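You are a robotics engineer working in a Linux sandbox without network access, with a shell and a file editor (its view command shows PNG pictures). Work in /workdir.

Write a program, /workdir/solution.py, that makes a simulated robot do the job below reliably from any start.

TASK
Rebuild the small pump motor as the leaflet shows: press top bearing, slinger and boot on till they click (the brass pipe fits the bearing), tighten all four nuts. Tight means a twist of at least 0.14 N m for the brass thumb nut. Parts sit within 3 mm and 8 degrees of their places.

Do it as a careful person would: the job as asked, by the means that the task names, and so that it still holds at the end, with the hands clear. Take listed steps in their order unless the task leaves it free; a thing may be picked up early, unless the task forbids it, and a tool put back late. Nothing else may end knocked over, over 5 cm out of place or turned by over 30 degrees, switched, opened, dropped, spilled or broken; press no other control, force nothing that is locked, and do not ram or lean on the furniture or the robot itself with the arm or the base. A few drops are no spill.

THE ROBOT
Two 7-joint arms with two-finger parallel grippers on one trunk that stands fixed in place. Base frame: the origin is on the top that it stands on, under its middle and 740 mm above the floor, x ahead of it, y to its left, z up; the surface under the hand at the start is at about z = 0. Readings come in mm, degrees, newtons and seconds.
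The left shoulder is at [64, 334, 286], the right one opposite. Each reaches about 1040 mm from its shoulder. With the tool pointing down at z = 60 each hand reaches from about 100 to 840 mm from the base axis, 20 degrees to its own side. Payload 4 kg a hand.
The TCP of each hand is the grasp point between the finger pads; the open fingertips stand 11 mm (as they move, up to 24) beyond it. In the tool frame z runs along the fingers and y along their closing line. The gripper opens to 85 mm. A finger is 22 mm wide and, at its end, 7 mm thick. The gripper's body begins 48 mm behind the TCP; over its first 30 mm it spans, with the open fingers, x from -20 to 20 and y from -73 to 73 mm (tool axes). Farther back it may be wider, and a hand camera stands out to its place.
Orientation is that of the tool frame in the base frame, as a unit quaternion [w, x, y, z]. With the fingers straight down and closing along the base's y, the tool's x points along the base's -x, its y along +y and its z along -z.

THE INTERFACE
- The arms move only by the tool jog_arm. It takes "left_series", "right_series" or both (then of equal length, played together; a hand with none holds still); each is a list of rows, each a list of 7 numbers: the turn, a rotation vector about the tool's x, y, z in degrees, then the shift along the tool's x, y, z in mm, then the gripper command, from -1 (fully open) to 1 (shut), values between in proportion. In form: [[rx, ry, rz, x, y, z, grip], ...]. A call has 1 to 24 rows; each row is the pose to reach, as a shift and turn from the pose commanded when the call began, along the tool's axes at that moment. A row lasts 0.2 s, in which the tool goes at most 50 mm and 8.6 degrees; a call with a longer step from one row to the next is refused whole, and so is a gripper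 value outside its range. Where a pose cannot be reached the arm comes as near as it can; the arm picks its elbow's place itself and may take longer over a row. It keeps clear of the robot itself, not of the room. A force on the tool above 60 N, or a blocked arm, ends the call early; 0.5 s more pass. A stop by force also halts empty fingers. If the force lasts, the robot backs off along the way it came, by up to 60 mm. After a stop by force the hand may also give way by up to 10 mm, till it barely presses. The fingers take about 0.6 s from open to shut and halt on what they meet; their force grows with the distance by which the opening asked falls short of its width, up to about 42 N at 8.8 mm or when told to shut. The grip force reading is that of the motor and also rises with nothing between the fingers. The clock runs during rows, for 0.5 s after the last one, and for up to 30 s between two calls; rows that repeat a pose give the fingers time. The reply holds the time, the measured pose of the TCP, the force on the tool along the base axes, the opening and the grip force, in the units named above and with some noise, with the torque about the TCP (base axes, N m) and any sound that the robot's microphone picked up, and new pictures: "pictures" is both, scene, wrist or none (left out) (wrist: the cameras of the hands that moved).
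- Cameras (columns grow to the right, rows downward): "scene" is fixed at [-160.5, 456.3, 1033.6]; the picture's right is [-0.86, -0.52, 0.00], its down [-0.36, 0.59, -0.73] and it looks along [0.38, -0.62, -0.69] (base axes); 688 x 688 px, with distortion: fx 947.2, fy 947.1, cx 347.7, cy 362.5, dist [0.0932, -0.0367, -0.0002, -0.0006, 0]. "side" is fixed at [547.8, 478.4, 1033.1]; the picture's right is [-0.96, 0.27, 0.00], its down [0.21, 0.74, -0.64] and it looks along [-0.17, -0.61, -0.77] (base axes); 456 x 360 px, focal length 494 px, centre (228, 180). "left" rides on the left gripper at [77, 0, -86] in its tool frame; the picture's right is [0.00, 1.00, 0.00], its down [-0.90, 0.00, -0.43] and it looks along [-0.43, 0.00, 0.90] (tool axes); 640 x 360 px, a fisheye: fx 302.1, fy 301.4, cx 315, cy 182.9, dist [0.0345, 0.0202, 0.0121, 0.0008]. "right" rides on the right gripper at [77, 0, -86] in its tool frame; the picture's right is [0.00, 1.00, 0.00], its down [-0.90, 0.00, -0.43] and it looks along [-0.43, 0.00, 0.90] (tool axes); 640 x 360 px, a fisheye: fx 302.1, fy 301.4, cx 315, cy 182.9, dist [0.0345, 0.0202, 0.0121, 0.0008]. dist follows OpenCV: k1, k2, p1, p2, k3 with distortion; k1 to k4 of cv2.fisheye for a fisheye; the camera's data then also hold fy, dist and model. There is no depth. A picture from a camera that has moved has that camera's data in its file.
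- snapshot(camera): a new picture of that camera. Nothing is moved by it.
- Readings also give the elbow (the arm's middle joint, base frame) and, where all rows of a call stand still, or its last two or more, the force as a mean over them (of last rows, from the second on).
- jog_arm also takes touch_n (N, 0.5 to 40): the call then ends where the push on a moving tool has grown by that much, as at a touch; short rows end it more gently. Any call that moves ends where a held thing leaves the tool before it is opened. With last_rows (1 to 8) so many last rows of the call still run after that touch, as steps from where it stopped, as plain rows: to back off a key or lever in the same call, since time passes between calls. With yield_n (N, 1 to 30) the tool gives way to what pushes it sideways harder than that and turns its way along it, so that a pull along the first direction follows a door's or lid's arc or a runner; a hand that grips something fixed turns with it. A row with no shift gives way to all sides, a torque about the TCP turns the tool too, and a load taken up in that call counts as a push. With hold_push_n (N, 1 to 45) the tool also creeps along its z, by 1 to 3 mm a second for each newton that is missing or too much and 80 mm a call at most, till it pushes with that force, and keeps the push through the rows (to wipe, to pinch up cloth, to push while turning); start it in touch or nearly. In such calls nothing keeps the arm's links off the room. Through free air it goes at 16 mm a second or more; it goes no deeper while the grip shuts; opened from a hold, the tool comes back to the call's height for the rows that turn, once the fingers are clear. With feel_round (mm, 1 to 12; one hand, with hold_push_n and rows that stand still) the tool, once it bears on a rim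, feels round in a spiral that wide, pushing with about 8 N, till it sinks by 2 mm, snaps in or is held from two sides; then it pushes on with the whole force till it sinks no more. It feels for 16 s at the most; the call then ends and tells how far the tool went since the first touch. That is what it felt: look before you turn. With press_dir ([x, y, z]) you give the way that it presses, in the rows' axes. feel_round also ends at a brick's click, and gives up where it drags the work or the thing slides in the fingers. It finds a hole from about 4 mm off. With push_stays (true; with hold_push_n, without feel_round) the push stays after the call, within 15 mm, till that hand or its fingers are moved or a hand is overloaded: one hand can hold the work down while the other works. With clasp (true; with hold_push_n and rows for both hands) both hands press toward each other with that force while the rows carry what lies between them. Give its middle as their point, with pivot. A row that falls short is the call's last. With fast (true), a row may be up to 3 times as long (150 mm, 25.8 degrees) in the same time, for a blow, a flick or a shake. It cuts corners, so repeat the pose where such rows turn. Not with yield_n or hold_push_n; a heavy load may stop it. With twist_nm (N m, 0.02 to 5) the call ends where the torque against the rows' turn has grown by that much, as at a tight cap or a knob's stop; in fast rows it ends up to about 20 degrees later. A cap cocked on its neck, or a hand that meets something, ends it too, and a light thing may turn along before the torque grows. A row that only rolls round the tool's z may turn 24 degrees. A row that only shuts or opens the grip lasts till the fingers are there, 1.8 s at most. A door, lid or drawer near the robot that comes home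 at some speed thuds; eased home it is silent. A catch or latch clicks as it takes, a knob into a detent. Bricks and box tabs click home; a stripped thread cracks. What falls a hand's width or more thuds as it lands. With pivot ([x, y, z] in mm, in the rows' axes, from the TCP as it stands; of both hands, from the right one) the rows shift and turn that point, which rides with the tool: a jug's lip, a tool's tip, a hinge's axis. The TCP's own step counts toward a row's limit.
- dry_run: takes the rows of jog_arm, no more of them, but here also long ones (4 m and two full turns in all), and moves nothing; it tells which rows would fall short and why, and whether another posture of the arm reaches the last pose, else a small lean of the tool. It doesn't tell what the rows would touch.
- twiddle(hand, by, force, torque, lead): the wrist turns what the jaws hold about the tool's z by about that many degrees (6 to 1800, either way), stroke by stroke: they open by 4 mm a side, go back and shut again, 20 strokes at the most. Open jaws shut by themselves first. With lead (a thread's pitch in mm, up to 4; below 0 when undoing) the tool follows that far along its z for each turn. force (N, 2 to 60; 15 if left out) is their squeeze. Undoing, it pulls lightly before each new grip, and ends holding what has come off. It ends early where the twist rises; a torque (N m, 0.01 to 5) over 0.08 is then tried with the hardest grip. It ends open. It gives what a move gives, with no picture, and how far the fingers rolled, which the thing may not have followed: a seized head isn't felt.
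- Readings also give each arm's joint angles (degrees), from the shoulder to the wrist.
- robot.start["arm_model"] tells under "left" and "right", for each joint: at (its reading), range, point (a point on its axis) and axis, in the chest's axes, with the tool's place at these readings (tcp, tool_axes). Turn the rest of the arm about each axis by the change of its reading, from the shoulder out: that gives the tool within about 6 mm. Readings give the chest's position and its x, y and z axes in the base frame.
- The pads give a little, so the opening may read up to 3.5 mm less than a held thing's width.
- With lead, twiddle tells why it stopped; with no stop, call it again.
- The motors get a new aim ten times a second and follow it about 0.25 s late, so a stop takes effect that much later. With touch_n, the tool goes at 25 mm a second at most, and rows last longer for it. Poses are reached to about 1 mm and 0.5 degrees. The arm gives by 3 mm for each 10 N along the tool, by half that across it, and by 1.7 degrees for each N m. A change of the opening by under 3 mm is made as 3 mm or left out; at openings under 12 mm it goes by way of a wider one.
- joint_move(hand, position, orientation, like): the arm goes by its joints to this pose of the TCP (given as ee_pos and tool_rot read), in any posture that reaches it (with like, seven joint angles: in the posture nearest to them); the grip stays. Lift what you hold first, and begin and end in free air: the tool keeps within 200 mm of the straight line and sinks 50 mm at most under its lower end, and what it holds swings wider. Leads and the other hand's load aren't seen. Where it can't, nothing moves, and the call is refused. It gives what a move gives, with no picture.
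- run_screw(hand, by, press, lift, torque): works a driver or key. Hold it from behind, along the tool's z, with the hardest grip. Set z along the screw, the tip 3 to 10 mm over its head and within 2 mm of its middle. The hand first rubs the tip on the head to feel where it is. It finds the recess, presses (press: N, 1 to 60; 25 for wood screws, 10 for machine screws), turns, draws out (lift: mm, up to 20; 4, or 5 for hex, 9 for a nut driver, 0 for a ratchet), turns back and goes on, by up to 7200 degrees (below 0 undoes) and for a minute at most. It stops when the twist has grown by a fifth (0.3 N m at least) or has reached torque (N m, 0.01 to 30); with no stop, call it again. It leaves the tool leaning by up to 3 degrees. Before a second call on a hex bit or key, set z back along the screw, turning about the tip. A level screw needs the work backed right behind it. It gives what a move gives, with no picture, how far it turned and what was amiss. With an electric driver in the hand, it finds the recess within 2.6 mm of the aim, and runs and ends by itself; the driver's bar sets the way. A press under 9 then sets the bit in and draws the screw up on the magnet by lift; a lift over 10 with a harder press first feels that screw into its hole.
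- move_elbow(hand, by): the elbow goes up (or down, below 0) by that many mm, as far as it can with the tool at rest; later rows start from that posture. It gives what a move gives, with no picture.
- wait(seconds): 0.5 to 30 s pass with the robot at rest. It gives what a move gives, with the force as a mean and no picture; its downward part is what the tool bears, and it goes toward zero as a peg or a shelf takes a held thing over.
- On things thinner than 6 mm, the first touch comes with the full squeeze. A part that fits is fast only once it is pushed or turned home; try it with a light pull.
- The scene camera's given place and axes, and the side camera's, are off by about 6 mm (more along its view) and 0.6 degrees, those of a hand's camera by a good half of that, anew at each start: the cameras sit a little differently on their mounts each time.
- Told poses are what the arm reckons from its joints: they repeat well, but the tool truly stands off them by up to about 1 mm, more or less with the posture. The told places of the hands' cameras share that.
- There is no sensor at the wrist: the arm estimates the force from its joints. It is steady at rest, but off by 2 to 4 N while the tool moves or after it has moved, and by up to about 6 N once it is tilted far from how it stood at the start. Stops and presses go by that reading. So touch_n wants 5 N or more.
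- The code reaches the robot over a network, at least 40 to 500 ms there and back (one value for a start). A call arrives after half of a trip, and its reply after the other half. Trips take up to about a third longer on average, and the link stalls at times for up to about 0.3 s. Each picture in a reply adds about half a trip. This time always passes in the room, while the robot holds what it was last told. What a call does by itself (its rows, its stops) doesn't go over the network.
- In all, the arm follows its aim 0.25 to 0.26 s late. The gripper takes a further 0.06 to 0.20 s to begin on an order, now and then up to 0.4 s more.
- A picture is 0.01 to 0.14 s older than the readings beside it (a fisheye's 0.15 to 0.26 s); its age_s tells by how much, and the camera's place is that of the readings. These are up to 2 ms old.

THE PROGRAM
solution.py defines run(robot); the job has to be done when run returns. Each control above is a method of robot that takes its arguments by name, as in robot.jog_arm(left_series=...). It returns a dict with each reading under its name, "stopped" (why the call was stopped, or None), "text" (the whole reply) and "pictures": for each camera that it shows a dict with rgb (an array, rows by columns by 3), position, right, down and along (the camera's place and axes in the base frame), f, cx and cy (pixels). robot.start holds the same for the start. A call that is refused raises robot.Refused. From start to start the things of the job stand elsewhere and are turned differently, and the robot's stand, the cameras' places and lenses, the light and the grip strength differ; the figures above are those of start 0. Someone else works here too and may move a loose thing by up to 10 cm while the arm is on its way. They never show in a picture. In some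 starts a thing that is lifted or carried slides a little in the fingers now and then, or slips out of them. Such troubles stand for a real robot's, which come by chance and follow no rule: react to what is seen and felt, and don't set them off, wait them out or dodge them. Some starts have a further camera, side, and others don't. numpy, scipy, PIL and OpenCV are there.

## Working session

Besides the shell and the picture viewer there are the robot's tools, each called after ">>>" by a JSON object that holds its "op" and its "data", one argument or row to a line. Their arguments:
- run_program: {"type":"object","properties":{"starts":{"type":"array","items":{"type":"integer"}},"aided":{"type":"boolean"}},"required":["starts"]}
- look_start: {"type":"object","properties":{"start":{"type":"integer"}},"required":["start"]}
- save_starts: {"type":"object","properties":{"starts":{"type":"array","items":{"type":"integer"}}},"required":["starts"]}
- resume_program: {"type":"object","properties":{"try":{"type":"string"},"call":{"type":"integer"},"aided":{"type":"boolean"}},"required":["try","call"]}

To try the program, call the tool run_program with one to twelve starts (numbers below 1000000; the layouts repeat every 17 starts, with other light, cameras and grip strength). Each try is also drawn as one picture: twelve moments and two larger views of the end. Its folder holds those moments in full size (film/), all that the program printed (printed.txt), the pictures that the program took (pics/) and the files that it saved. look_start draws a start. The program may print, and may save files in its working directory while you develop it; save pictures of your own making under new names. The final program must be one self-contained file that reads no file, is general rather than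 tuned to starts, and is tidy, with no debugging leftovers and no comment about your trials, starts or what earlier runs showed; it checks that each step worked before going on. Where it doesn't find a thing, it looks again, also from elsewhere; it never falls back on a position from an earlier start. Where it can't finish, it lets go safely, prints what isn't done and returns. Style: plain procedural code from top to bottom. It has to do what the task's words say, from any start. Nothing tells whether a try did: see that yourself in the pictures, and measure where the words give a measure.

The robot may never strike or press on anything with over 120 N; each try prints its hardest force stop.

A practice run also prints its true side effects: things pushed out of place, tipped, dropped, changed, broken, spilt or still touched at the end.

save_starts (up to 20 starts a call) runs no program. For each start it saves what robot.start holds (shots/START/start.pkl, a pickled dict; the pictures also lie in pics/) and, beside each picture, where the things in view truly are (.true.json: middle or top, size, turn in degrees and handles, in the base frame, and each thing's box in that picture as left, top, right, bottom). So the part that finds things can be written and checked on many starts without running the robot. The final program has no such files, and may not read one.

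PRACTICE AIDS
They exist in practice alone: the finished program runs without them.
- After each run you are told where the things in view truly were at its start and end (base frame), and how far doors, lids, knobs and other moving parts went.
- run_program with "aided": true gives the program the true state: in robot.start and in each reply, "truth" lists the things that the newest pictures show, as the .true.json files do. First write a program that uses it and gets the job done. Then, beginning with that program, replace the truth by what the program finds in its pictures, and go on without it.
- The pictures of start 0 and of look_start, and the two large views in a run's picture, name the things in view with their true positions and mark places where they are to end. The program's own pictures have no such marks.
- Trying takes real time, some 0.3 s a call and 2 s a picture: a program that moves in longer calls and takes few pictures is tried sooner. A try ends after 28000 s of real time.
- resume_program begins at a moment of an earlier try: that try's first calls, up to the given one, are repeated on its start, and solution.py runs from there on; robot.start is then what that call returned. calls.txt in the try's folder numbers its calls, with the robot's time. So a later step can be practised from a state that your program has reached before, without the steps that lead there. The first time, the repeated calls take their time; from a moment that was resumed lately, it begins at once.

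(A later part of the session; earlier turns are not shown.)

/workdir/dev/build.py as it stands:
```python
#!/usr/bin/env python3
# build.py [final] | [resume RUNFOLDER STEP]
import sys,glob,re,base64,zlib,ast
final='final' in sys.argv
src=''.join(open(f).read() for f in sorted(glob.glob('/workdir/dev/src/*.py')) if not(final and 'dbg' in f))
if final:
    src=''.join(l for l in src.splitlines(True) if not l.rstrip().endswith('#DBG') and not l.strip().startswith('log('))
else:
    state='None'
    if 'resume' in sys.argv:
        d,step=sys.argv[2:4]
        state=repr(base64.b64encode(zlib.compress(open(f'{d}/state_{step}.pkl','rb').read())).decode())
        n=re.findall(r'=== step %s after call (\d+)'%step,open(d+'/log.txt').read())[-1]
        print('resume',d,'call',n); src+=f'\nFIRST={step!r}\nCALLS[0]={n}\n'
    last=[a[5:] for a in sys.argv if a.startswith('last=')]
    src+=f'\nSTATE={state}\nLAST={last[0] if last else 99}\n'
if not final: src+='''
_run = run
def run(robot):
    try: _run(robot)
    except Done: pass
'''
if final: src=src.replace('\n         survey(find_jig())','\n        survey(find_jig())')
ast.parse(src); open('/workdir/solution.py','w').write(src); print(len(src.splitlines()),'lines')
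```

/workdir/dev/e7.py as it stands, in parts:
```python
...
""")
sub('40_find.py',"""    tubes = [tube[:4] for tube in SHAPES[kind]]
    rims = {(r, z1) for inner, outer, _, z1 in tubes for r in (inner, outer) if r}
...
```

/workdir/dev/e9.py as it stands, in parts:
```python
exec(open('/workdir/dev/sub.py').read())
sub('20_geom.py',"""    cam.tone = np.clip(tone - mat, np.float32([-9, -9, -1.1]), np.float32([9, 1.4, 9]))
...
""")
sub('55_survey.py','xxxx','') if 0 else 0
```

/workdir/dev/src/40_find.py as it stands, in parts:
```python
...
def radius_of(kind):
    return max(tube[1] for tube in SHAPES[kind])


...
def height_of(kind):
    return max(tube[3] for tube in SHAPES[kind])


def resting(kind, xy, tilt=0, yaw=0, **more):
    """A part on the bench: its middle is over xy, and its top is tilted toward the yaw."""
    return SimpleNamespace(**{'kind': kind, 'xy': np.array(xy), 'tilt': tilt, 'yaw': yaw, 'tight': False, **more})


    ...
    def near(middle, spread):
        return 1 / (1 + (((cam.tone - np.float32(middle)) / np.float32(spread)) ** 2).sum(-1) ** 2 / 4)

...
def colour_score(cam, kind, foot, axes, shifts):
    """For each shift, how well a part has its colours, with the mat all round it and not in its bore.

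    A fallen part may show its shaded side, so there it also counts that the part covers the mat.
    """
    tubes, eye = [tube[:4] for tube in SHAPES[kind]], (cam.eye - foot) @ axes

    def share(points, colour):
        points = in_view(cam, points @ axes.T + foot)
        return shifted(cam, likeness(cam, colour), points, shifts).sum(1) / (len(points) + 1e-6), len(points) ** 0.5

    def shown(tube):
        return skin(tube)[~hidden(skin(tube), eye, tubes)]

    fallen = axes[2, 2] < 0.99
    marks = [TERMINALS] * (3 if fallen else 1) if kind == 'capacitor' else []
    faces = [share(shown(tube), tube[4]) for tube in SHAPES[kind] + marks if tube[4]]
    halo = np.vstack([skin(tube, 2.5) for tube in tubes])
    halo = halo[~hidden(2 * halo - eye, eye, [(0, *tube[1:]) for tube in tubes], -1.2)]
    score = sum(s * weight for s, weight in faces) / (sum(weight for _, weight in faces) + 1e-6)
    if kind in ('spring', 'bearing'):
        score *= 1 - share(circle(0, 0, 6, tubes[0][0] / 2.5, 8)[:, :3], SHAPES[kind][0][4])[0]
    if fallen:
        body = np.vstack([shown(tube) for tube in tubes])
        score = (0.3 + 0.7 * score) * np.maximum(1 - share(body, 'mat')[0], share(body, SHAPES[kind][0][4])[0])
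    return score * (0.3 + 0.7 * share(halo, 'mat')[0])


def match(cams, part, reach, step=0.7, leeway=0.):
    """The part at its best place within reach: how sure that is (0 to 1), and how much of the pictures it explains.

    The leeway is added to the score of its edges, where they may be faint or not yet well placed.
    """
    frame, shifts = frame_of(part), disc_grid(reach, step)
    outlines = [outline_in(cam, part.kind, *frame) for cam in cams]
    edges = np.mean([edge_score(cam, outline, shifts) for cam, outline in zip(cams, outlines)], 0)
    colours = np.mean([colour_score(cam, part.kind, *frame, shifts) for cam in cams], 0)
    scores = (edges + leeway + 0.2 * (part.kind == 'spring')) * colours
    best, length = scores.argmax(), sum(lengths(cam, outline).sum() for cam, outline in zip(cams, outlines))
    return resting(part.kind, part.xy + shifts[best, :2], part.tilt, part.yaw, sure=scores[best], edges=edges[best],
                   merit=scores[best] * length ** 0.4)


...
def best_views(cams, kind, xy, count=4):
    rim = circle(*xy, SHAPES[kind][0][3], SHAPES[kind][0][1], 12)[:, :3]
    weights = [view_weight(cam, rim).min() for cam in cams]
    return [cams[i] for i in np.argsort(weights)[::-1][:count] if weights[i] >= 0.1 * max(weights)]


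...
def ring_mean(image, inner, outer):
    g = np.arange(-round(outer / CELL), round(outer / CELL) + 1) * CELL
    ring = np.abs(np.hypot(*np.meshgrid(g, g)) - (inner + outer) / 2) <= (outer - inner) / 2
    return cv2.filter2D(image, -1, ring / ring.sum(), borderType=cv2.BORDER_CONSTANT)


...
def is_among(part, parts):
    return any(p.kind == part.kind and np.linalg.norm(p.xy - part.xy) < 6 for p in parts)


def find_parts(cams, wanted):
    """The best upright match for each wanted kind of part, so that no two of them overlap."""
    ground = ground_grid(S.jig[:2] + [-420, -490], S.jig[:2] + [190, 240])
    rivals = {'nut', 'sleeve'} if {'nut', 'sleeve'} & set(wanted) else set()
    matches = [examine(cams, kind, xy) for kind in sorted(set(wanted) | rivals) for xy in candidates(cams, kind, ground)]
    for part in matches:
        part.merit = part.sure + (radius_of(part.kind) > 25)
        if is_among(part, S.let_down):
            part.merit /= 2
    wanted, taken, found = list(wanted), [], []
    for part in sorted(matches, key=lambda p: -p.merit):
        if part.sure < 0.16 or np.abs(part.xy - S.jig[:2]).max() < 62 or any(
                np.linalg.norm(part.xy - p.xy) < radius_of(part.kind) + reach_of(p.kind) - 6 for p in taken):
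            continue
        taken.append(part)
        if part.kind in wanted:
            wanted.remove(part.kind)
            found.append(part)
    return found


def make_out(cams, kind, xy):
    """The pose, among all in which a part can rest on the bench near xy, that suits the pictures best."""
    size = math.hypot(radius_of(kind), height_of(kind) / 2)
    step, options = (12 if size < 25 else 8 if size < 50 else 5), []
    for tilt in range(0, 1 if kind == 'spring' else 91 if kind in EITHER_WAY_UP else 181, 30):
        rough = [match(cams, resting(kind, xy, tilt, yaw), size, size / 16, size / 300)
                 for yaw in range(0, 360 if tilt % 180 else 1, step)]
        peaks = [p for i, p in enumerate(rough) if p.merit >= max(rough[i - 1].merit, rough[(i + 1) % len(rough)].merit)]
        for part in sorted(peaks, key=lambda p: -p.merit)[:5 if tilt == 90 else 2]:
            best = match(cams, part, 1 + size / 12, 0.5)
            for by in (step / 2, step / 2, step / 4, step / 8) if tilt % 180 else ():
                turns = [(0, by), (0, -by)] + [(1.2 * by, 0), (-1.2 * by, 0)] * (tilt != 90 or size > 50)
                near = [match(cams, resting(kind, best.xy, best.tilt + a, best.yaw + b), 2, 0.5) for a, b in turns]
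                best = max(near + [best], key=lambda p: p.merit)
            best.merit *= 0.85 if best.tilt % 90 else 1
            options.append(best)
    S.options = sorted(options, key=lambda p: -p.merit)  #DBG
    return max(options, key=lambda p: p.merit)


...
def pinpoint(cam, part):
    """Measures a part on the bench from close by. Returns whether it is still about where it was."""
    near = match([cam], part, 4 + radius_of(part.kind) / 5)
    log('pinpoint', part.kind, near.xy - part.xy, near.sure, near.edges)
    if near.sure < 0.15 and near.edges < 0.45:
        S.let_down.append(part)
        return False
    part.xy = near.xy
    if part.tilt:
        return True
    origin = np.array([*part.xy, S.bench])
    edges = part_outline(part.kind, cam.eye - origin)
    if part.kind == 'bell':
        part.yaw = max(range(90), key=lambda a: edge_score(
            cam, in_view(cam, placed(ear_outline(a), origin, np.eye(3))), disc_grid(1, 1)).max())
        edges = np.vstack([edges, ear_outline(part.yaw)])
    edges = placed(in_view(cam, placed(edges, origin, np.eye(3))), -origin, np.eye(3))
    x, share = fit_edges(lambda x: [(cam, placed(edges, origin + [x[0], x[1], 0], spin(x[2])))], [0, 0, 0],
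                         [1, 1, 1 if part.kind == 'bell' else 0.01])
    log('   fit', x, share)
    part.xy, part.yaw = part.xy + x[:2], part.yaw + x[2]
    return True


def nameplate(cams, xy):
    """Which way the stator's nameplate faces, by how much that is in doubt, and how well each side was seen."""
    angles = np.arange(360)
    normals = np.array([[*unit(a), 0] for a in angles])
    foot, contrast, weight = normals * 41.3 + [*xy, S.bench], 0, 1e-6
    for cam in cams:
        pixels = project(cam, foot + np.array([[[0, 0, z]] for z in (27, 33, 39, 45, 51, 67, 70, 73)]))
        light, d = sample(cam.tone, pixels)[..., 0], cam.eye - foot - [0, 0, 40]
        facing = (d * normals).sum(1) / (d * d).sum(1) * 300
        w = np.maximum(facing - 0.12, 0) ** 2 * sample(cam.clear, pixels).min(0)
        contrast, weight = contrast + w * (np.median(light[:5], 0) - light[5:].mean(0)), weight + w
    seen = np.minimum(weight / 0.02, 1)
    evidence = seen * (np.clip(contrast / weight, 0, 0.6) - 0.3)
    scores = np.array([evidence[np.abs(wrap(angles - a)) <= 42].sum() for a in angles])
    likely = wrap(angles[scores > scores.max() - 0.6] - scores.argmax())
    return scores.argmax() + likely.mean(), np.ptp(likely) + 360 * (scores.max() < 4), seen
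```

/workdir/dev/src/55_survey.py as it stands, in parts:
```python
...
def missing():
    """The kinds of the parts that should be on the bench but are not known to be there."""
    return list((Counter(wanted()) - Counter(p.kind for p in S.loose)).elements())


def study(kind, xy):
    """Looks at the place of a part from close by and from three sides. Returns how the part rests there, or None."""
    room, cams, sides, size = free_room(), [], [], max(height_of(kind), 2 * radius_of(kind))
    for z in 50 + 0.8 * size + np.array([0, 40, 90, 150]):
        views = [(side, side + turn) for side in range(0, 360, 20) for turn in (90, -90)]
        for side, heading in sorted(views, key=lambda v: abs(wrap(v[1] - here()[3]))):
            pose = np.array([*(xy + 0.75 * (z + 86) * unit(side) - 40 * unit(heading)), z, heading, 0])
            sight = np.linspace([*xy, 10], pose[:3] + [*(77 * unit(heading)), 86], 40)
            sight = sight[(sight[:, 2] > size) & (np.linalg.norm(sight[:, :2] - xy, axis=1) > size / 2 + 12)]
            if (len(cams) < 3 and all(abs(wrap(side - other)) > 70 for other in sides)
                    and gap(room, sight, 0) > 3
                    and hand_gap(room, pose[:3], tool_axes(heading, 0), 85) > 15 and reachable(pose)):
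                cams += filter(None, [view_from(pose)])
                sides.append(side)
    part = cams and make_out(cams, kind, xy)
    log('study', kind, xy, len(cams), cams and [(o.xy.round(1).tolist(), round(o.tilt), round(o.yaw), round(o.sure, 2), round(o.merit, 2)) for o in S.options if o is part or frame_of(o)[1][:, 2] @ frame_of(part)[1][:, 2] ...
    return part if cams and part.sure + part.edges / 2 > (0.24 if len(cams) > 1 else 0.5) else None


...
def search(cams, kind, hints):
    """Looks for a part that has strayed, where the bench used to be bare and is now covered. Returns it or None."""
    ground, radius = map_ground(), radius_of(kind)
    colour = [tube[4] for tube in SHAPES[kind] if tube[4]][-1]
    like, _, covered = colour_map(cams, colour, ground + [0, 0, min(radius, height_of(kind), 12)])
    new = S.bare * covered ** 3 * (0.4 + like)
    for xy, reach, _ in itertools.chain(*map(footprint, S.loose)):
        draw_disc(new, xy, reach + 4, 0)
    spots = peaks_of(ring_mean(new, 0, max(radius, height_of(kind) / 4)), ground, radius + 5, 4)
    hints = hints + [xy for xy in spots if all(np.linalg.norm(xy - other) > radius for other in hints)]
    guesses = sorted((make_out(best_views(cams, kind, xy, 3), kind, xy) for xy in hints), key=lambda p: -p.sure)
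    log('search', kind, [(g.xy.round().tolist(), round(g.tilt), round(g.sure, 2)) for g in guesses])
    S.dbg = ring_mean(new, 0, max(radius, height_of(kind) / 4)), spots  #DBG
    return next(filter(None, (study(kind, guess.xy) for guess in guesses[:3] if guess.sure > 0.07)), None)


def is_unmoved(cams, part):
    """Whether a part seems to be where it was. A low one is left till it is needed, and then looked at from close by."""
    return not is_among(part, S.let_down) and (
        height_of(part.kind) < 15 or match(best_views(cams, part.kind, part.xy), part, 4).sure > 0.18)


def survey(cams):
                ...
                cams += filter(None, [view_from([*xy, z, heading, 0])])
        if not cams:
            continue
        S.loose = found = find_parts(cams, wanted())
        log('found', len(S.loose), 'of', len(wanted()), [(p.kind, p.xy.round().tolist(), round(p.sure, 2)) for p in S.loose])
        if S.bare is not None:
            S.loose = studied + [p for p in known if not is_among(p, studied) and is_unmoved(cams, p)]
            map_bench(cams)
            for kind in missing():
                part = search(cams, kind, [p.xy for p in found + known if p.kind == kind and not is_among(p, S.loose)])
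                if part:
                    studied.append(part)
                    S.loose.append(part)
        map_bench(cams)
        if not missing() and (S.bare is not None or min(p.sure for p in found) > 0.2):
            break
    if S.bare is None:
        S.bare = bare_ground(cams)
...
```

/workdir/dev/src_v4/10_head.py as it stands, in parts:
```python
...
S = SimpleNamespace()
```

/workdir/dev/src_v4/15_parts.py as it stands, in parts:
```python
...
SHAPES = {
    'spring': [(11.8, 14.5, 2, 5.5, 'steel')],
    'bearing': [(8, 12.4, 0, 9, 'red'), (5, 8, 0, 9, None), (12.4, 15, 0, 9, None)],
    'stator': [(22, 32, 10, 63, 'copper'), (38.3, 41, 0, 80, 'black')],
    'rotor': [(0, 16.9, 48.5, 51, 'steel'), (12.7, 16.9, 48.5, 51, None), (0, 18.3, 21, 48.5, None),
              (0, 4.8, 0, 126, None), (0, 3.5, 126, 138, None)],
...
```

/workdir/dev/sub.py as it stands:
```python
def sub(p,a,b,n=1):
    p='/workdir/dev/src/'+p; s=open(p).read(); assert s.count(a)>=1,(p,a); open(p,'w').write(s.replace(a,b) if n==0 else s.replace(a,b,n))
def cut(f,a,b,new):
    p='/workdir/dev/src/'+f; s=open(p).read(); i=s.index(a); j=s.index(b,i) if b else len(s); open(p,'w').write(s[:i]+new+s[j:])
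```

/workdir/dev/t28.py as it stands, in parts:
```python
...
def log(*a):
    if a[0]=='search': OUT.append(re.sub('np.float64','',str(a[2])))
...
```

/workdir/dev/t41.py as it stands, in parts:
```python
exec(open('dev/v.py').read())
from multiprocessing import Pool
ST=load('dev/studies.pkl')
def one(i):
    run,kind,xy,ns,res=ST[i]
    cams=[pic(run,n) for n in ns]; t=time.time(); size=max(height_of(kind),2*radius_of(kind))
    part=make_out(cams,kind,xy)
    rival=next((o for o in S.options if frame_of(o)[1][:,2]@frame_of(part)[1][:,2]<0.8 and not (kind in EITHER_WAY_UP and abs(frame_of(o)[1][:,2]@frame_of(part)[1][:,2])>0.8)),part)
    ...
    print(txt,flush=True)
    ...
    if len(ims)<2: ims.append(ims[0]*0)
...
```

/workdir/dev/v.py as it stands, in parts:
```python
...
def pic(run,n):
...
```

```bash
cd /workdir && export OMP_NUM_THREADS=1 && python3 - <<'E'
exec(open('/workdir/dev/sub.py').read())
sub('40_find.py','''            best.merit *= 0.85 if best.tilt % 90 else 1
''','')
sub('40_find.py','merit=scores[best] * length ** 0.4)','merit=scores[best] * length ** 0.4 * (0.85 if part.tilt % 90 else 1))')
sub('40_find.py','''        score = (0.3 + 0.7 * score) * np.maximum(1 - share(body, 'mat')[0], share(body, SHAPES[kind][0][4])[0])
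''','''        covered = np.maximum(1 - share(body, 'mat')[0], share(body, SHAPES[kind][0][4])[0])
        score = (0.3 + 0.7 * score) * covered ** (2 if kind == 'rotor' else 1)
''')
E
python3 dev/t41.py 50 51 52 55 9 10 | sort -n| cut -c1-150; sed -n 1,40p dev/t26.py
```

```text
 9 028_start11   rotor     n2 xy [ 592. -203.] tilt  60 yaw   36 sure 0.04 edges 0.13 merit 0.46 | rival tilt  57 0.84 | 19s  was [623.2, -219.9], 90,
10 028_start11   rotor     n3 xy [ -81. -381.] tilt   0 yaw    0 sure 0.02 edges 0.06 merit 0.32 | rival tilt 180 0.68 | 26s  was [8.8, -338.4], 90, 1
50 030_start205  rotor     n2 xy [ 442. -688.] tilt  90 yaw  242 sure 0.05 edges 0.41 merit 0.64 | rival tilt  58 0.64 | 17s  was [472.1, -628.5], 90,
51 030_start205  rotor     n2 xy [ 445. -689.] tilt  90 yaw  241 sure 0.11 edges 0.44 merit 1.48 | rival tilt  90 0.51 | 17s  was [407.9, -713.9], 90,
52 030_start205  rotor     n2 xy [ 445. -688.] tilt  90 yaw  241 sure 0.13 edges 0.36 merit 1.37 | rival tilt  90 0.30 | 17s  was [471.6, -627.0], 90,
55 030_start205  rotor     n2 xy [ 446. -688.] tilt  90 yaw  241 sure 0.11 edges 0.39 merit 1.37 | rival tilt  90 0.65 | 17s  was [470.7, -624.1], 90,
exec(open('dev/v.py').read())
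import re,os
QUIET=True
def cams_of(d,ns):
    out=[]
    for n in ns:
        v=load(f'{d}/p{n:03d}.pkl'); out.append(hand_view(v,v['tcp'],v['R'],v['width']))
    return out
def surveys(d):
    L=open(d+'/log.txt').read().splitlines(); pics=[]; out=[]; step=0; high=set()
    for j,l in enumerate(L):
        m=re.search(r'picture (\d+)',l)
        if m: pics.append(int(m.group(1)))
        if 'TROUBLE' in l: pics=[]
        m=re.search(r'=== step (\d+)',l)
        if m: step=int(m.group(1))
        if '] found' in l:
            found=eval(l[l.index('[(')if '[(' in l else -2:].replace('np.float64',''))
            ss=[]
            for k in L[j+1:]:
                if '] search' in k: ss.append(k.split()[3])
                if '] study' in k: ss.append('   '+re.sub(r'np.float64','',k.split('] ',1)[1])[:95])
                if '] found' in k or 'TROUBLE' in k or '] take' in k or '=== step' in k: break
            out.append((step,[n for n in pics if load(f'{d}/p{n:03d}.pkl')['tcp'][2]>250 or not out],found,ss))
    return out
def mat_seen(cams,ground):
    seen=mat=0
    for cam in cams:
        px=project(cam,ground+[0,0,1]); m=cv2.morphologyEx(np.float32(likeness(cam,'mat')>0.5)*cam.clear,cv2.MORPH_OPEN,np.ones((3,3)))
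        mat=np.maximum(mat,sample(m,px)); seen=seen+(view_weight(cam,ground)>0.02)
    return mat>0.5,seen
if __name__=='__main__':
  ims=[]
  for d in sys.argv[1:]:
    d=glob.glob(f'runs/{d}')[0]; st=load(d+'/state_0.pkl'); vars(S).update(st); sv=surveys(d); ground=map_ground()
    m0,_=mat_seen(cams_of(d,sv[0][1]),ground); m0=np.float32(m0)
    for xy,r,_ in itertools.chain(*map(footprint,S.loose)): draw_disc(m0,xy,r+5,1)
    for step,ns,found,ss in sv[1:]:
        if not ss or not ns: continue
        cams=cams_of(d,ns); m,seen=mat_seen(cams,ground)
```

```bash
cd /workdir && export OMP_NUM_THREADS=1 && python3 - <<'E'
exec(open('/workdir/dev/sub.py').read())
sub('55_survey.py','''for xy in hints), key=lambda p: -p.sure)
    log('search', kind, [(g.xy.round().tolist(), round(g.tilt), round(g.sure, 2)) for g in guesses])''','''for xy in hints), key=lambda p: -evidence(p))
    log('search', kind, [(g.xy.round().tolist(), round(g.tilt), round(g.sure, 2), round(evidence(g), 2)) for g in guesses])''')
sub('55_survey.py','if guess.sure > 0.07)), None)','if evidence(guess) > 0.14)), None)')
sub('55_survey.py','part.sure + part.edges / 2 > (0.24','evidence(part) > (0.24')
sub('55_survey.py','''def study(kind, xy):''','''def evidence(part):
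    return part.sure + part.edges / 2


def study(kind, xy):''')
sub('40_find.py','''    evidence = seen * (np.clip(contrast / weight, 0, 0.6) - 0.3)
    scores = np.array([evidence[''','''    bright = seen * (np.clip(contrast / weight, 0, 0.6) - 0.3)
    scores = np.array([bright[''')
E
time timeout 560 python3 dev/t28.py 028_start11 028_start7 030_start205 030_start234 2>&1 | cut -c1-250
```

```text
028_start7 4 rotor [0.68, 0.03] [([385.0, -325.0], 90, (0.09), (0.31)), ([341.0, -650.0], 0, (0.1), (0.21))]
      was ['rotor [  -5.7 -324.2] 2 [([-56.3, -269.7], 90, 298, (0.04), (0.4']
028_start7 4 fan [0.97] [([351.0, -367.0], 0, (0.31), (0.58))]
      was ['fan [ 350.8 -366.9] 3 [([351.3, -365.9], 0, 0, (0.22), (2.44)), ']
030_start205 2 bearing [0.28, 0.14, 0.11, 0.04] [([471.0, -641.0], 90, (0.09), (0.32)), ([452.0, -253.0], 90, (0.09), (0.29)), ([99.0, -462.0], 67, (0.04), (0.24)), ([-35.0, -285.0], 44, (0.03), (0.14))]
      was []
030_start205 2 rotor [0.15, 0.07, 0.05, 0.04] [([393.0, -245.0], 34, (0.09), (0.25)), ([410.0, -708.0], 90, (0.1), (0.24)), ([62.0, -407.0], 180, (0.05), (0.2)), ([-39.0, -250.0], 61, (0.04), (0.09))]
      was ['rotor [ 450.8 -628.5] 2 [([472.1, -628.5], 90, 64, (0.14), (1.95']
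028_start11 2 bearing [0.93, 0.9, 0.07, 0.06] [([278.0, -122.0], 0, (0.48), (0.85)), ([350.0, -364.0], 0, (0.44), (0.79)), ([66.0, -560.0], 90, (0.07), (0.34)), ([313.0, -507.0], 90, (0.03), (0.15))]
      was ['bearing [ 277.7 -122.5] 3 [([276.8, -122.5], 0, 0, (0.54), (6.61']
028_start11 4 rotor [0.43, 0.21, 0.06, 0.06] [([356.0, -379.0], 90, (0.11), (0.3)), ([-77.0, -200.0], 90, (0.04), (0.11)), ([103.0, -524.0], 0, (0.04), (0.07)), ([103.0, -524.0], 0, (0.04), (0.07))]
      was ['rotor [ 623.2 -199.1] 2 [([623.2, -219.9], 90, 152, (0.06), (0.7', 'rotor [ -49.8 -370.7] 3 [([8.8, -338.4], 90, 146, (0.07), (1.04)']
028_start11 4 spacer [0.58, 0.53, 0.5, 0.47] [([145.0, -560.0], 46, (0.11), (0.42)), ([85.0, -547.0], 60, (0.13), (0.31)), ([339.0, -384.0], 67, (0.08), (0.24)), ([104.0, -524.0], 50, (0.1), (0.24))]
      was ['spacer [ 158.1 -522.8] 0 []', 'spacer [ 593.3 -722.2] 0 []']
028_start11 4 slinger [0.82, 0.43, 0.32, 0.12] [([150.0, -558.0], 180, (0.3), (0.57)), ([71.0, -526.0], 115, (0.08), (0.29)), ([386.0, -353.0], 111, (0.07), (0.26)), ([334.0, -386.0], 113, (0.05), (0.2))]
      was ['slinger [ 148.3 -557.2] 0 []', 'slinger [417.1  54.6] 0 []']
028_start11 4 capacitor [0.95, 0.56, 0.3, 0.25] [([79.0, -528.0], 90, (0.14), (0.33)), ([157.0, -572.0], 40, (0.12), (0.29)), ([349.0, -375.0], 29, (0.08), (0.22)), ([359.0, -365.0], 29, (0.07), (0.21))]
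      was ['capacitor [ 619.7 -171. ] 0 []', 'capacitor [  78.5 -528.1] 0 []']
030_start234 2 bearing [0.95, 0.12, 0.11, 0.05] [([180.0, 38.0], 0, (0.44), (0.81)), ([334.0, -414.0], 49, (0.05), (0.2)), ([-28.0, -228.0], 90, (0.04), (0.2)), ([-44.0, -188.0], 90, (0.03), (0.16))]
      was ['bearing [180.2  38. ] 3 [([180.7, 38.0], 0, 0, (0.47), (5.69)), ']
030_start234 5 fan [1.09, 0.16] [([469.0, 125.0], 180, (0.36), (0.63)), ([459.0, 39.0], 180, (0.08), (0.23))]
      was ['fan [468.5 125.2] 3 [([469.5, 125.2], 180, 0, (0.34), (4.05)), (']
030_start234 5 boot [1.29, 0.62, 0.05, 0.05] [([460.0, 42.0], 0, (0.43), (0.78)), ([450.0, 122.0], 90, (0.07), (0.23)), ([341.0, -423.0], 113, (0.03), (0.15)), ([341.0, -423.0], 113, (0.03), (0.15))]
      was ['boot [459.9  41.9] 2 [([463.5, 41.9], 0, 0, (0.53), (5.31)), ([4']
real	3m23.255s
user	5m59.548s
sys	0m1.759s
```

```bash
cd /workdir && export OMP_NUM_THREADS=1 && python3 - <<'E'
exec(open('/workdir/dev/sub.py').read())
cut('55_survey.py','    guesses = sorted((make_out','def is_unmoved','''    guesses, seen = sorted((make_out(best_views(cams, kind, xy, 3), kind, xy) for xy in hints), key=promise)[::-1], []
    log('search', kind, [(g.xy.round().tolist(), round(g.tilt), round(g.sure, 2), round(evidence(g), 2)) for g in guesses])
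    S.dbg = ring_mean(new, 0, max(radius, height_of(kind) / 4)), spots  #DBG
    for guess in guesses[:3]:
        if evidence(guess) > 0.18 and all(promise(part) < min(0.5, evidence(guess) + 0.1) for part in seen):
            seen += filter(None, [study(kind, guess.xy)])
    return max(seen, key=promise, default=None)


''')
sub('55_survey.py','''def evidence(part):
    return part.sure + part.edges / 2


''','')
sub('40_find.py','''def find_parts(''','''def evidence(part):
    return part.sure + part.edges / 2


def promise(part):
    """The evidence for a match; it counts less where such a part has been reached for in vain."""
    return evidence(part) * (0.6 if is_among(part, S.let_down) else 1)


def find_parts(''')
sub('55_survey.py','for kind in missing():\n                part = search','for kind in sorted(missing(), key=lambda kind: -radius_of(kind) * height_of(kind)):\n                part = search')
sub('40_find.py','    if near.sure < 0.15 and near.edges < 0.45:\n','    if (evidence(near) < 0.22) if part.tilt else (near.sure < 0.15 and near.edges < 0.45):\n')
E
cat > dev/t44.py <<'E'
exec(open('dev/v.py').read())
S.let_down=[]
for run,n,p in (('030_start234',86,resting('fan',[86.2,175.5],90,201)),('030_start205',42,resting('rotor',[445,-689],90,241)),('030_start205',63,resting('rotor',[445,-689],90,241)),('030_start205',63,resting('rotor',[472,-627],90,71))):
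    print(pinpoint(pic(run,n),p))
E
python3 dev/t44.py; timeout 500 python3 dev/fake.py 1 13 | cut -c1-200
```

```text
pinpoint fan [0.7 0. ] 0.13038506080610196 0.39125955504715043
True
pinpoint rotor [-2.1 -2.1] 0.04079036800093762 0.3848898429392332
True
pinpoint rotor [-2.8 -3.5] 0.03412136580308178 0.37553383462104717
True
pinpoint rotor [ 0.7 -3.5] 0.023409469652482407 0.18092205321245733
False
1 OK t 1124 calls 577 jm 71 pics 120 cpu 30 noroute 2 via 0 2:bearing(0) 3:stator(10) 6:sleeve(14) 11:bell(14) 12:spacer(25) 13:spacer(-35) 18:nut(20) 23:capacitor(5) 24:boot(5) []
13 OK t 1067 calls 557 jm 72 pics 117 cpu 51 noroute 24 via 3 1:spring(14) 2:bearing(0) 3:stator(25) 5:fan(10) 6:sleeve(20) 13:spacer(5) 15:spacer(25) 21:slinger(20) []
```

```bash
cd /workdir && for r in 030_start206 030_start207; do python3 dev/stats.py $r | cut -c1-260; done
```

```text
spring    n1 off sd [0. 0. 0.] max [0. 0. 0.] share min 0.61 pin min [0.5] [0.62] insp [] foot [0.32 0.4 ]
bearing   n1 off sd [0. 0. 0.] max [0. 0. 0.] share min 0.55 pin min [0.   0.26] [0.02 0.57] insp [0.51 0.84] foot [ 0.32 -0.1 ]
stator    n1 off sd [0. 0. 0.] max [0. 0. 0.] share min 0.40 pin min [0.28 0.3 ] [0.56 0.57] insp [0.29] foot [ 0.36 -0.5 ]
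rotor     n1 off sd [0. 0. 0.] max [0. 0. 0.] share min 0.68 pin min [0.41 0.43] [0.52 0.54] insp [0.52] foot [ 0.3 -0.6]
fan       n1 off sd [0. 0. 0.] max [0. 0. 0.] share min 0.59 pin min [0.3  0.34] [0.55 0.6 ] insp [0.36] foot [0.32 0.3 ]
sleeve    n1 off sd [0. 0. 0.] max [0. 0. 0.] share min 0.54 pin min [0.51] [0.74] insp [0.38] foot [0.51 1.2 ]
pipe      n1 off sd [0. 0. 0.] max [0. 0. 0.] share min 0.61 pin min [0.39] [0.72] insp [0.72] foot [0.85 1.5 ]
bell      n1 off sd [0. 0. 0.] max [0. 0. 0.] share min 0.41 pin min [0.27] [0.56] insp [0.29] foot [0.3 1.7]
spacer    n1 off sd [0. 0. 0.] max [0. 0. 0.] share min 0.35 pin min [0.45 0.46] [0.68 0.69] insp [0.42 0.43 0.43] foot [0.41 0.5 ]
nut       n1 off sd [0. 0. 0.] max [0. 0. 0.] share min 0.50 pin min [0.52 0.54] [0.67 0.77] insp [0.53 0.56 0.57] foot [0.72 1.5 ]
slinger   n1 off sd [0. 0. 0.] max [0. 0. 0.] share min 0.49 pin min [0.41 0.44] [0.64 0.66] insp [0.29] foot [ 0.72 -0.2 ]
capacitor n1 off sd [0. 0. 0.] max [0. 0. 0.] share min 0.78 pin min [0.35] [0.57] insp [0.58] foot [0.1 0.3]
boot      n1 off sd [0. 0. 0.] max [0. 0. 0.] share min 0.51 pin min [0.49 0.67] [0.78 0.79] insp [0.74] foot [ 0.1 -1.7]
start20 calibration  0.79; start20 dry fit 95.18; start20 touch 189.68 expected 190; start20 touch 82.88 expected 83.5
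spring    n1 off sd [0. 0. 0.] max [0. 0. 0.] share min 0.62 pin min [0.37] [0.69] insp [] foot [ 0.32 -1.5 ]
bearing   n1 off sd [0. 0. 0.] max [0. 0. 0.] share min 0.67 pin min [0.26 0.3 ] [0.66 0.68] insp [0.45 0.75] foot [0.14 0.1 ]
stator    n1 off sd [0. 0. 0.] max [0. 0. 0.] share min 0.29 pin min [0.21 0.27] [0.55 0.6 ] insp [0.34] foot [ 0.51 -0.1 ]
rotor     n1 off sd [0. 0. 0.] max [0. 0. 0.] share min 0.71 pin min [0.38 0.4 ] [0.52 0.52] insp [0.64] foot [ 0.4 -0.2]
fan       n1 off sd [0. 0. 0.] max [0. 0. 0.] share min 0.67 pin min [0.36] [0.6] insp [0.35] foot [ 0.32 -0.5 ]
sleeve    n1 off sd [0. 0. 0.] max [0. 0. 0.] share min 0.54 pin min [0.59] [0.77] insp [0.32] foot [0.1 0.1]
pipe      n1 off sd [0. 0. 0.] max [0. 0. 0.] share min 0.69 pin min [0.51] [0.65] insp [0.41] foot [0.63 1.9 ]
bell      n1 off sd [0. 0. 0.] max [0. 0. 0.] share min 0.45 pin min [0.38] [0.56] insp [0.34] foot [0.  0.8]
spacer    n1 off sd [0. 0. 0.] max [0. 0. 0.] share min 0.21 pin min [0.4  0.52] [0.67 0.72] insp [0.36 0.37 0.4 ] foot [0.54 1.4 ]
nut       n1 off sd [0. 0. 0.] max [0. 0. 0.] share min 0.32 pin min [0.18 0.46] [0.63 0.71] insp [0.29 0.53 0.54] foot [0.86 0.2 ]
slinger   n1 off sd [0. 0. 0.] max [0. 0. 0.] share min 0.54 pin min [0.34] [0.63] insp [0.31] foot [ 0.28 -0.3 ]
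capacitor n1 off sd [0. 0. 0.] max [0. 0. 0.] share min 0.50 pin min [0.29 0.31] [0.51 0.51] insp [0.4] foot [0.2 1.2]
boot      n1 off sd [0. 0. 0.] max [0. 0. 0.] share min 0.23 pin min [0.39 0.43] [0.63 0.74] insp [0.76] foot [ 0.14 -1.5 ]
start20 calibration  0.8; start20 dry fit 88.02; start20 touch 189.57 expected 190; start20 touch 82.77 expected 83.5
```

```bash
cd /workdir && export OMP_NUM_THREADS=1 && sed -i 's/(evidence(near) < 0.22) if part.tilt/(evidence(near) < 0.18) if part.tilt/' dev/src/40_find.py && cp -r dev/src dev/src_v5 && python3 dev/build.py; ls runs/030_start207 | grep -v pkl; ls runs/030_start207/film
```

```text
1938 lines
calls.txt
film
film.png
log.txt
pics
printed.txt
solution.py
00_0s.png
01_38s.png
02_98s.png
03_139s.png
04_208s.png
05_322s.png
06_442s.png
07_799s.png
08_994s.png
09_1179s.png
10_1485s.png
11_1717s.png
```

View /workdir/runs/030_start207/film.png

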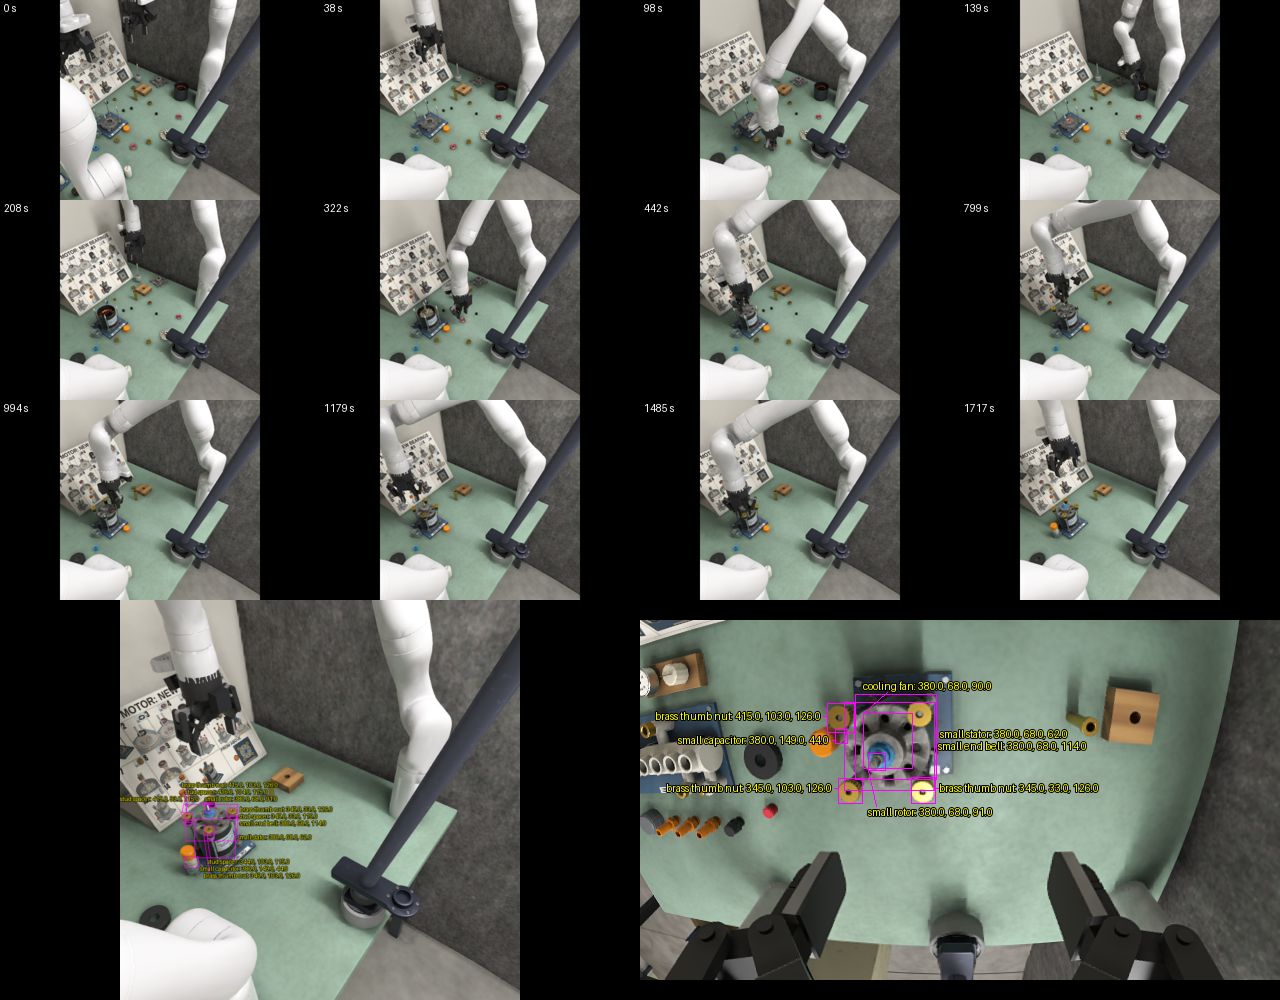

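>>> {"op": "run_program", "data": {
  "starts": [208,209,212,213]
}}

```text
start 208: the program ran to its end; ended at 1784 s after 601 calls; force stops 0; side effects: none; picture: runs/031_start208/film.png
truly, at the start (base frame, mm): wave spring middle [289.0, -194.0, 4.0], turned 162.0 degrees; small ball bearing middle [316.0, -497.0, 5.0], turned -158.0 degrees; small stator middle [153.0, -576.0, 40.0], turned -115.0 degrees; small rotor middle [177.0, -468.0, 69.0], turned -42.0 degrees; cooling fan middle [267.0, -700.0, 14.0], turned 170.0 degrees; brass shaft sleeve middle [150.0, -314.0, 6.0], turned 58.0 degrees; small end bell middle [439.0, -642.0, 16.0], turned -115.0 degrees; stud spacer middle [526.0, -171.0, 5.0], turned 148.0 degrees; stud spacer middle [328.0, -606.0, 5.0], turned -102.0 degrees; stud spacer middle [415.0, -435.0, 5.0], turned -9.0 degrees; stud spacer middle [255.0, -51.0, 5.0], turned 30.0 degrees; small capacitor middle [200.0, -331.0, 32.0], turned 154.0 degrees; small ball bearing middle [121.0, -247.0, 5.0], turned -59.0 degrees; brass thumb nut middle [230.0, -257.0, 7.0], turned 43.0 degrees; brass thumb nut middle [426.0, -113.0, 7.0], turned -132.0 degrees; brass thumb nut middle [492.0, -350.0, 7.0], turned 132.0 degrees
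truly, at the end (base frame, mm): wave spring middle [380.0, -233.0, 18.0], turned 132.0 degrees; small ball bearing middle [380.0, -232.0, 26.0], turned 177.0 degrees; small stator middle [380.0, -232.0, 62.0], turned -91.0 degrees; small rotor middle [380.0, -232.0, 91.0], turned -7.0 degrees; cooling fan middle [380.0, -232.0, 90.0], turned 160.0 degrees; brass shaft sleeve middle [380.0, -232.0, 110.0], turned -102.0 degrees; small end bell middle [380.0, -232.0, 114.0], turned 180.0 degrees; stud spacer middle [415.0, -197.0, 115.0], turned 94.0 degrees; stud spacer middle [345.0, -197.0, 115.0], turned -67.0 degrees; stud spacer middle [416.0, -268.0, 115.0], turned -19.0 degrees; stud spacer middle [345.0, -268.0, 115.0], turned -91.0 degrees; small capacitor middle [380.0, -152.0, 44.0], turned -131.0 degrees; small ball bearing middle [380.0, -232.0, 120.0], turned -158.0 degrees; brass thumb nut middle [345.0, -267.0, 126.0], turned -42.0 degrees; brass thumb nut middle [415.0, -268.0, 126.0], turned -149.0 degrees; brass thumb nut middle [345.0, -197.0, 126.0], turned -57.0 degrees
The motor is rebuilt.

start 209: the program ran to its end; ended at 1820 s after 609 calls; force stops 0; side effects: none; picture: runs/031_start209/film.png
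truly, at the start (base frame, mm): wave spring middle [240.0, -272.0, 4.0], turned -112.0 degrees; small ball bearing middle [61.0, -458.0, 5.0], turned 0.0 degrees; small stator middle [161.0, -437.0, 40.0], turned -18.0 degrees; small rotor middle [343.0, -355.0, 69.0], turned 59.0 degrees; cooling fan middle [210.0, -647.0, 14.0], turned 64.0 degrees; brass shaft sleeve middle [280.0, -552.0, 6.0], turned 133.0 degrees; small end bell middle [422.0, -652.0, 16.0], turned -92.0 degrees; stud spacer middle [459.0, -266.0, 5.0], turned -103.0 degrees; stud spacer middle [427.0, -386.0, 5.0], turned 113.0 degrees; stud spacer middle [430.0, -434.0, 5.0], turned 55.0 degrees; stud spacer middle [340.0, -154.0, 5.0], turned -175.0 degrees; small capacitor middle [294.0, -237.0, 32.0], turned -168.0 degrees; small ball bearing middle [271.0, -59.0, 5.0], turned 86.0 degrees; brass thumb nut middle [203.0, -121.0, 7.0], turned 171.0 degrees; brass thumb nut middle [503.0, -427.0, 7.0], turned -106.0 degrees; brass thumb nut middle [454.0, -339.0, 7.0], turned -166.0 degrees
truly, at the end (base frame, mm): wave spring middle [380.0, -233.0, 18.0], turned -121.0 degrees; small ball bearing middle [380.0, -232.0, 26.0], turned -140.0 degrees; small stator middle [381.0, -232.0, 62.0], turned -91.0 degrees; small rotor middle [380.0, -232.0, 91.0], turned 60.0 degrees; cooling fan middle [380.0, -232.0, 90.0], turned 15.0 degrees; brass shaft sleeve middle [380.0, -232.0, 110.0], turned 148.0 degrees; small end bell middle [380.0, -232.0, 114.0], turned 180.0 degrees; stud spacer middle [416.0, -197.0, 115.0], turned 158.0 degrees; stud spacer middle [345.0, -267.0, 115.0], turned 64.0 degrees; stud spacer middle [345.0, -196.0, 115.0], turned 59.0 degrees; stud spacer middle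 [415.0, -267.0, 115.0], turned -150.0 degrees; small capacitor middle [380.0, -152.0, 44.0], turned -109.0 degrees; small ball bearing middle [380.0, -232.0, 120.0], turned -37.0 degrees; brass thumb nut middle [345.0, -267.0, 126.0], turned 114.0 degrees; brass thumb nut middle [345.0, -197.0, 126.0], turned 101.0 degrees; brass thumb nut middle [415.0, -197.0, 126.0], turned 115.0 degrees
The motor is rebuilt.

start 212: the program ran to its end; ended at 1985 s after 668 calls; force stops 0; side effects: none; picture: runs/031_start212/film.png
truly, at the start (base frame, mm): wave spring middle [182.0, -315.0, 4.0], turned -2.0 degrees; small ball bearing middle [222.0, -264.0, 5.0], turned 118.0 degrees; small stator middle [-19.0, -471.0, 40.0], turned 72.0 degrees; small rotor middle [354.0, -158.0, 69.0], turned -114.0 degrees; cooling fan middle [228.0, -419.0, 14.0], turned -174.0 degrees; brass shaft sleeve middle [416.0, -525.0, 6.0], turned 168.0 degrees; small end bell middle [219.0, -617.0, 16.0], turned -114.0 degrees; stud spacer middle [256.0, -496.0, 5.0], turned -108.0 degrees; stud spacer middle [434.0, -468.0, 5.0], turned 28.0 degrees; stud spacer middle [170.0, -478.0, 5.0], turned 34.0 degrees; stud spacer middle [425.0, -418.0, 5.0], turned -117.0 degrees; small capacitor middle [309.0, -434.0, 32.0], turned 130.0 degrees; small ball bearing middle [99.0, -597.0, 5.0], turned -138.0 degrees; brass thumb nut middle [375.0, -512.0, 7.0], turned 101.0 degrees; brass thumb nut middle [124.0, -152.0, 7.0], turned -98.0 degrees; brass thumb nut middle [138.0, -382.0, 7.0], turned 61.0 degrees
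truly, at the end (base frame, mm): wave spring middle [329.0, -282.0, 18.0], turned -44.0 degrees; small ball bearing middle [330.0, -282.0, 26.0], turned 3.0 degrees; small stator middle [329.0, -282.0, 62.0], turned -91.0 degrees; small rotor middle [330.0, -282.0, 91.0], turned -114.0 degrees; cooling fan middle [330.0, -282.0, 90.0], turned -114.0 degrees; brass shaft sleeve middle [330.0, -282.0, 110.0], turned 164.0 degrees; small end bell middle [330.0, -282.0, 114.0], turned -90.0 degrees; stud spacer middle [295.0, -317.0, 115.0], turned -168.0 degrees; stud spacer middle [365.0, -317.0, 115.0], turned -112.0 degrees; stud spacer middle [295.0, -246.0, 115.0], turned 24.0 degrees; stud spacer middle [365.0, -246.0, 115.0], turned -117.0 degrees; small capacitor middle [330.0, -202.0, 44.0], turned -140.0 degrees; small ball bearing middle [330.0, -282.0, 120.0], turned -138.0 degrees; brass thumb nut middle [365.0, -317.0, 126.0], turned 92.0 degrees; brass thumb nut middle [295.0, -317.0, 126.0], turned 136.0 degrees; brass thumb nut middle [365.0, -247.0, 126.0], turned -163.0 degrees
The motor is rebuilt.

start 213: the program ran to its end; ended at 485 s after 189 calls; force stops 0; side effects: cm bearing top is still touched; picture: runs/031_start213/film.png
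truly, at the start (base frame, mm): wave spring middle [329.0, 178.0, 4.0], turned -3.0 degrees; small ball bearing middle [463.0, -384.0, 5.0], turned -80.0 degrees; small stator middle [252.0, -181.0, 40.0], turned -92.0 degrees; small rotor middle [170.0, -175.0, 69.0], turned -71.0 degrees; cooling fan middle [490.0, -266.0, 14.0], turned 2.0 degrees; brass shaft sleeve middle [283.0, 197.0, 6.0], turned 160.0 degrees; small end bell middle [212.0, -327.0, 16.0], turned 139.0 degrees; stud spacer middle [327.0, -115.0, 5.0], turned 111.0 degrees; stud spacer middle [478.0, 90.0, 5.0], turned -12.0 degrees; stud spacer middle [155.0, 165.0, 5.0], turned 87.0 degrees; stud spacer middle [395.0, 173.0, 5.0], turned -177.0 degrees; small capacitor middle [288.0, 14.0, 32.0], turned 172.0 degrees; small ball bearing middle [109.0, -110.0, 5.0], turned 170.0 degrees; brass thumb nut middle [231.0, -82.0, 7.0], turned 46.0 degrees; brass thumb nut middle [334.0, -238.0, 7.0], turned 8.0 degrees; brass thumb nut middle [273.0, -83.0, 7.0], turned -3.0 degrees
truly, at the end (base frame, mm): wave spring middle [362.0, 56.0, 32.0], turned 90.0 degrees; small ball bearing middle [463.0, -384.0, 5.0], turned -80.0 degrees; small stator middle [252.0, -181.0, 40.0], turned -92.0 degrees; small rotor middle [225.0, 146.0, 69.0], turned -53.0 degrees; cooling fan middle [490.0, -266.0, 14.0], turned 2.0 degrees; brass shaft sleeve middle [283.0, 197.0, 6.0], turned 160.0 degrees; small end bell middle [212.0, -327.0, 16.0], turned 139.0 degrees; stud spacer middle [327.0, -115.0, 5.0], turned 111.0 degrees; stud spacer middle [478.0, 90.0, 5.0], turned -12.0 degrees; stud spacer middle [155.0, 165.0, 5.0], turned 87.0 degrees; stud spacer middle [395.0, 173.0, 5.0], turned -177.0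 degrees; small capacitor middle [288.0, 14.0, 32.0], turned 172.0 degrees; small ball bearing middle [14.0, -82.0, 76.0], turned 168.0 degrees; brass thumb nut middle [231.0, -82.0, 7.0], turned 46.0 degrees; brass thumb nut middle [334.0, -238.0, 7.0], turned 8.0 degrees; brass thumb nut middle [273.0, -83.0, 7.0], turned -3.0 degrees
Trouble: the spring slipped out of the fingers.
Trouble: the spring was not found.
Trouble: something is in the way of the rotor.
Trouble: something is in the way of the rotor.
Trouble: something is in the way of the rotor.
Trouble: the bearing is no longer where it was.
Trouble: there is no free spot for the bearing.
Trouble: there is no free spot for the bearing.
Trouble: there is no free spot for the bearing.
Trouble: there is no free spot for the bearing.
Stopped: eight tries failed. Not done: fit the bottom bearing; fit the stator; fit the rotor; fit the fan; fit the sleeve; fit the top bearing; set the pipe on the top bearing; press the top bearing on; put the pipe back; fit the end bell; fit spacer 1; fit spacer 2; fit spacer 3; fit spacer 4; run on nut 1; run on nut 2; run on nut 3; run on nut 4; tighten the nuts; fit the slinger; press the slinger on; fit the capacitor; fit the boot; press the boot on.
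The hand could not be drawn clear: there is no free spot for the bearing.
```

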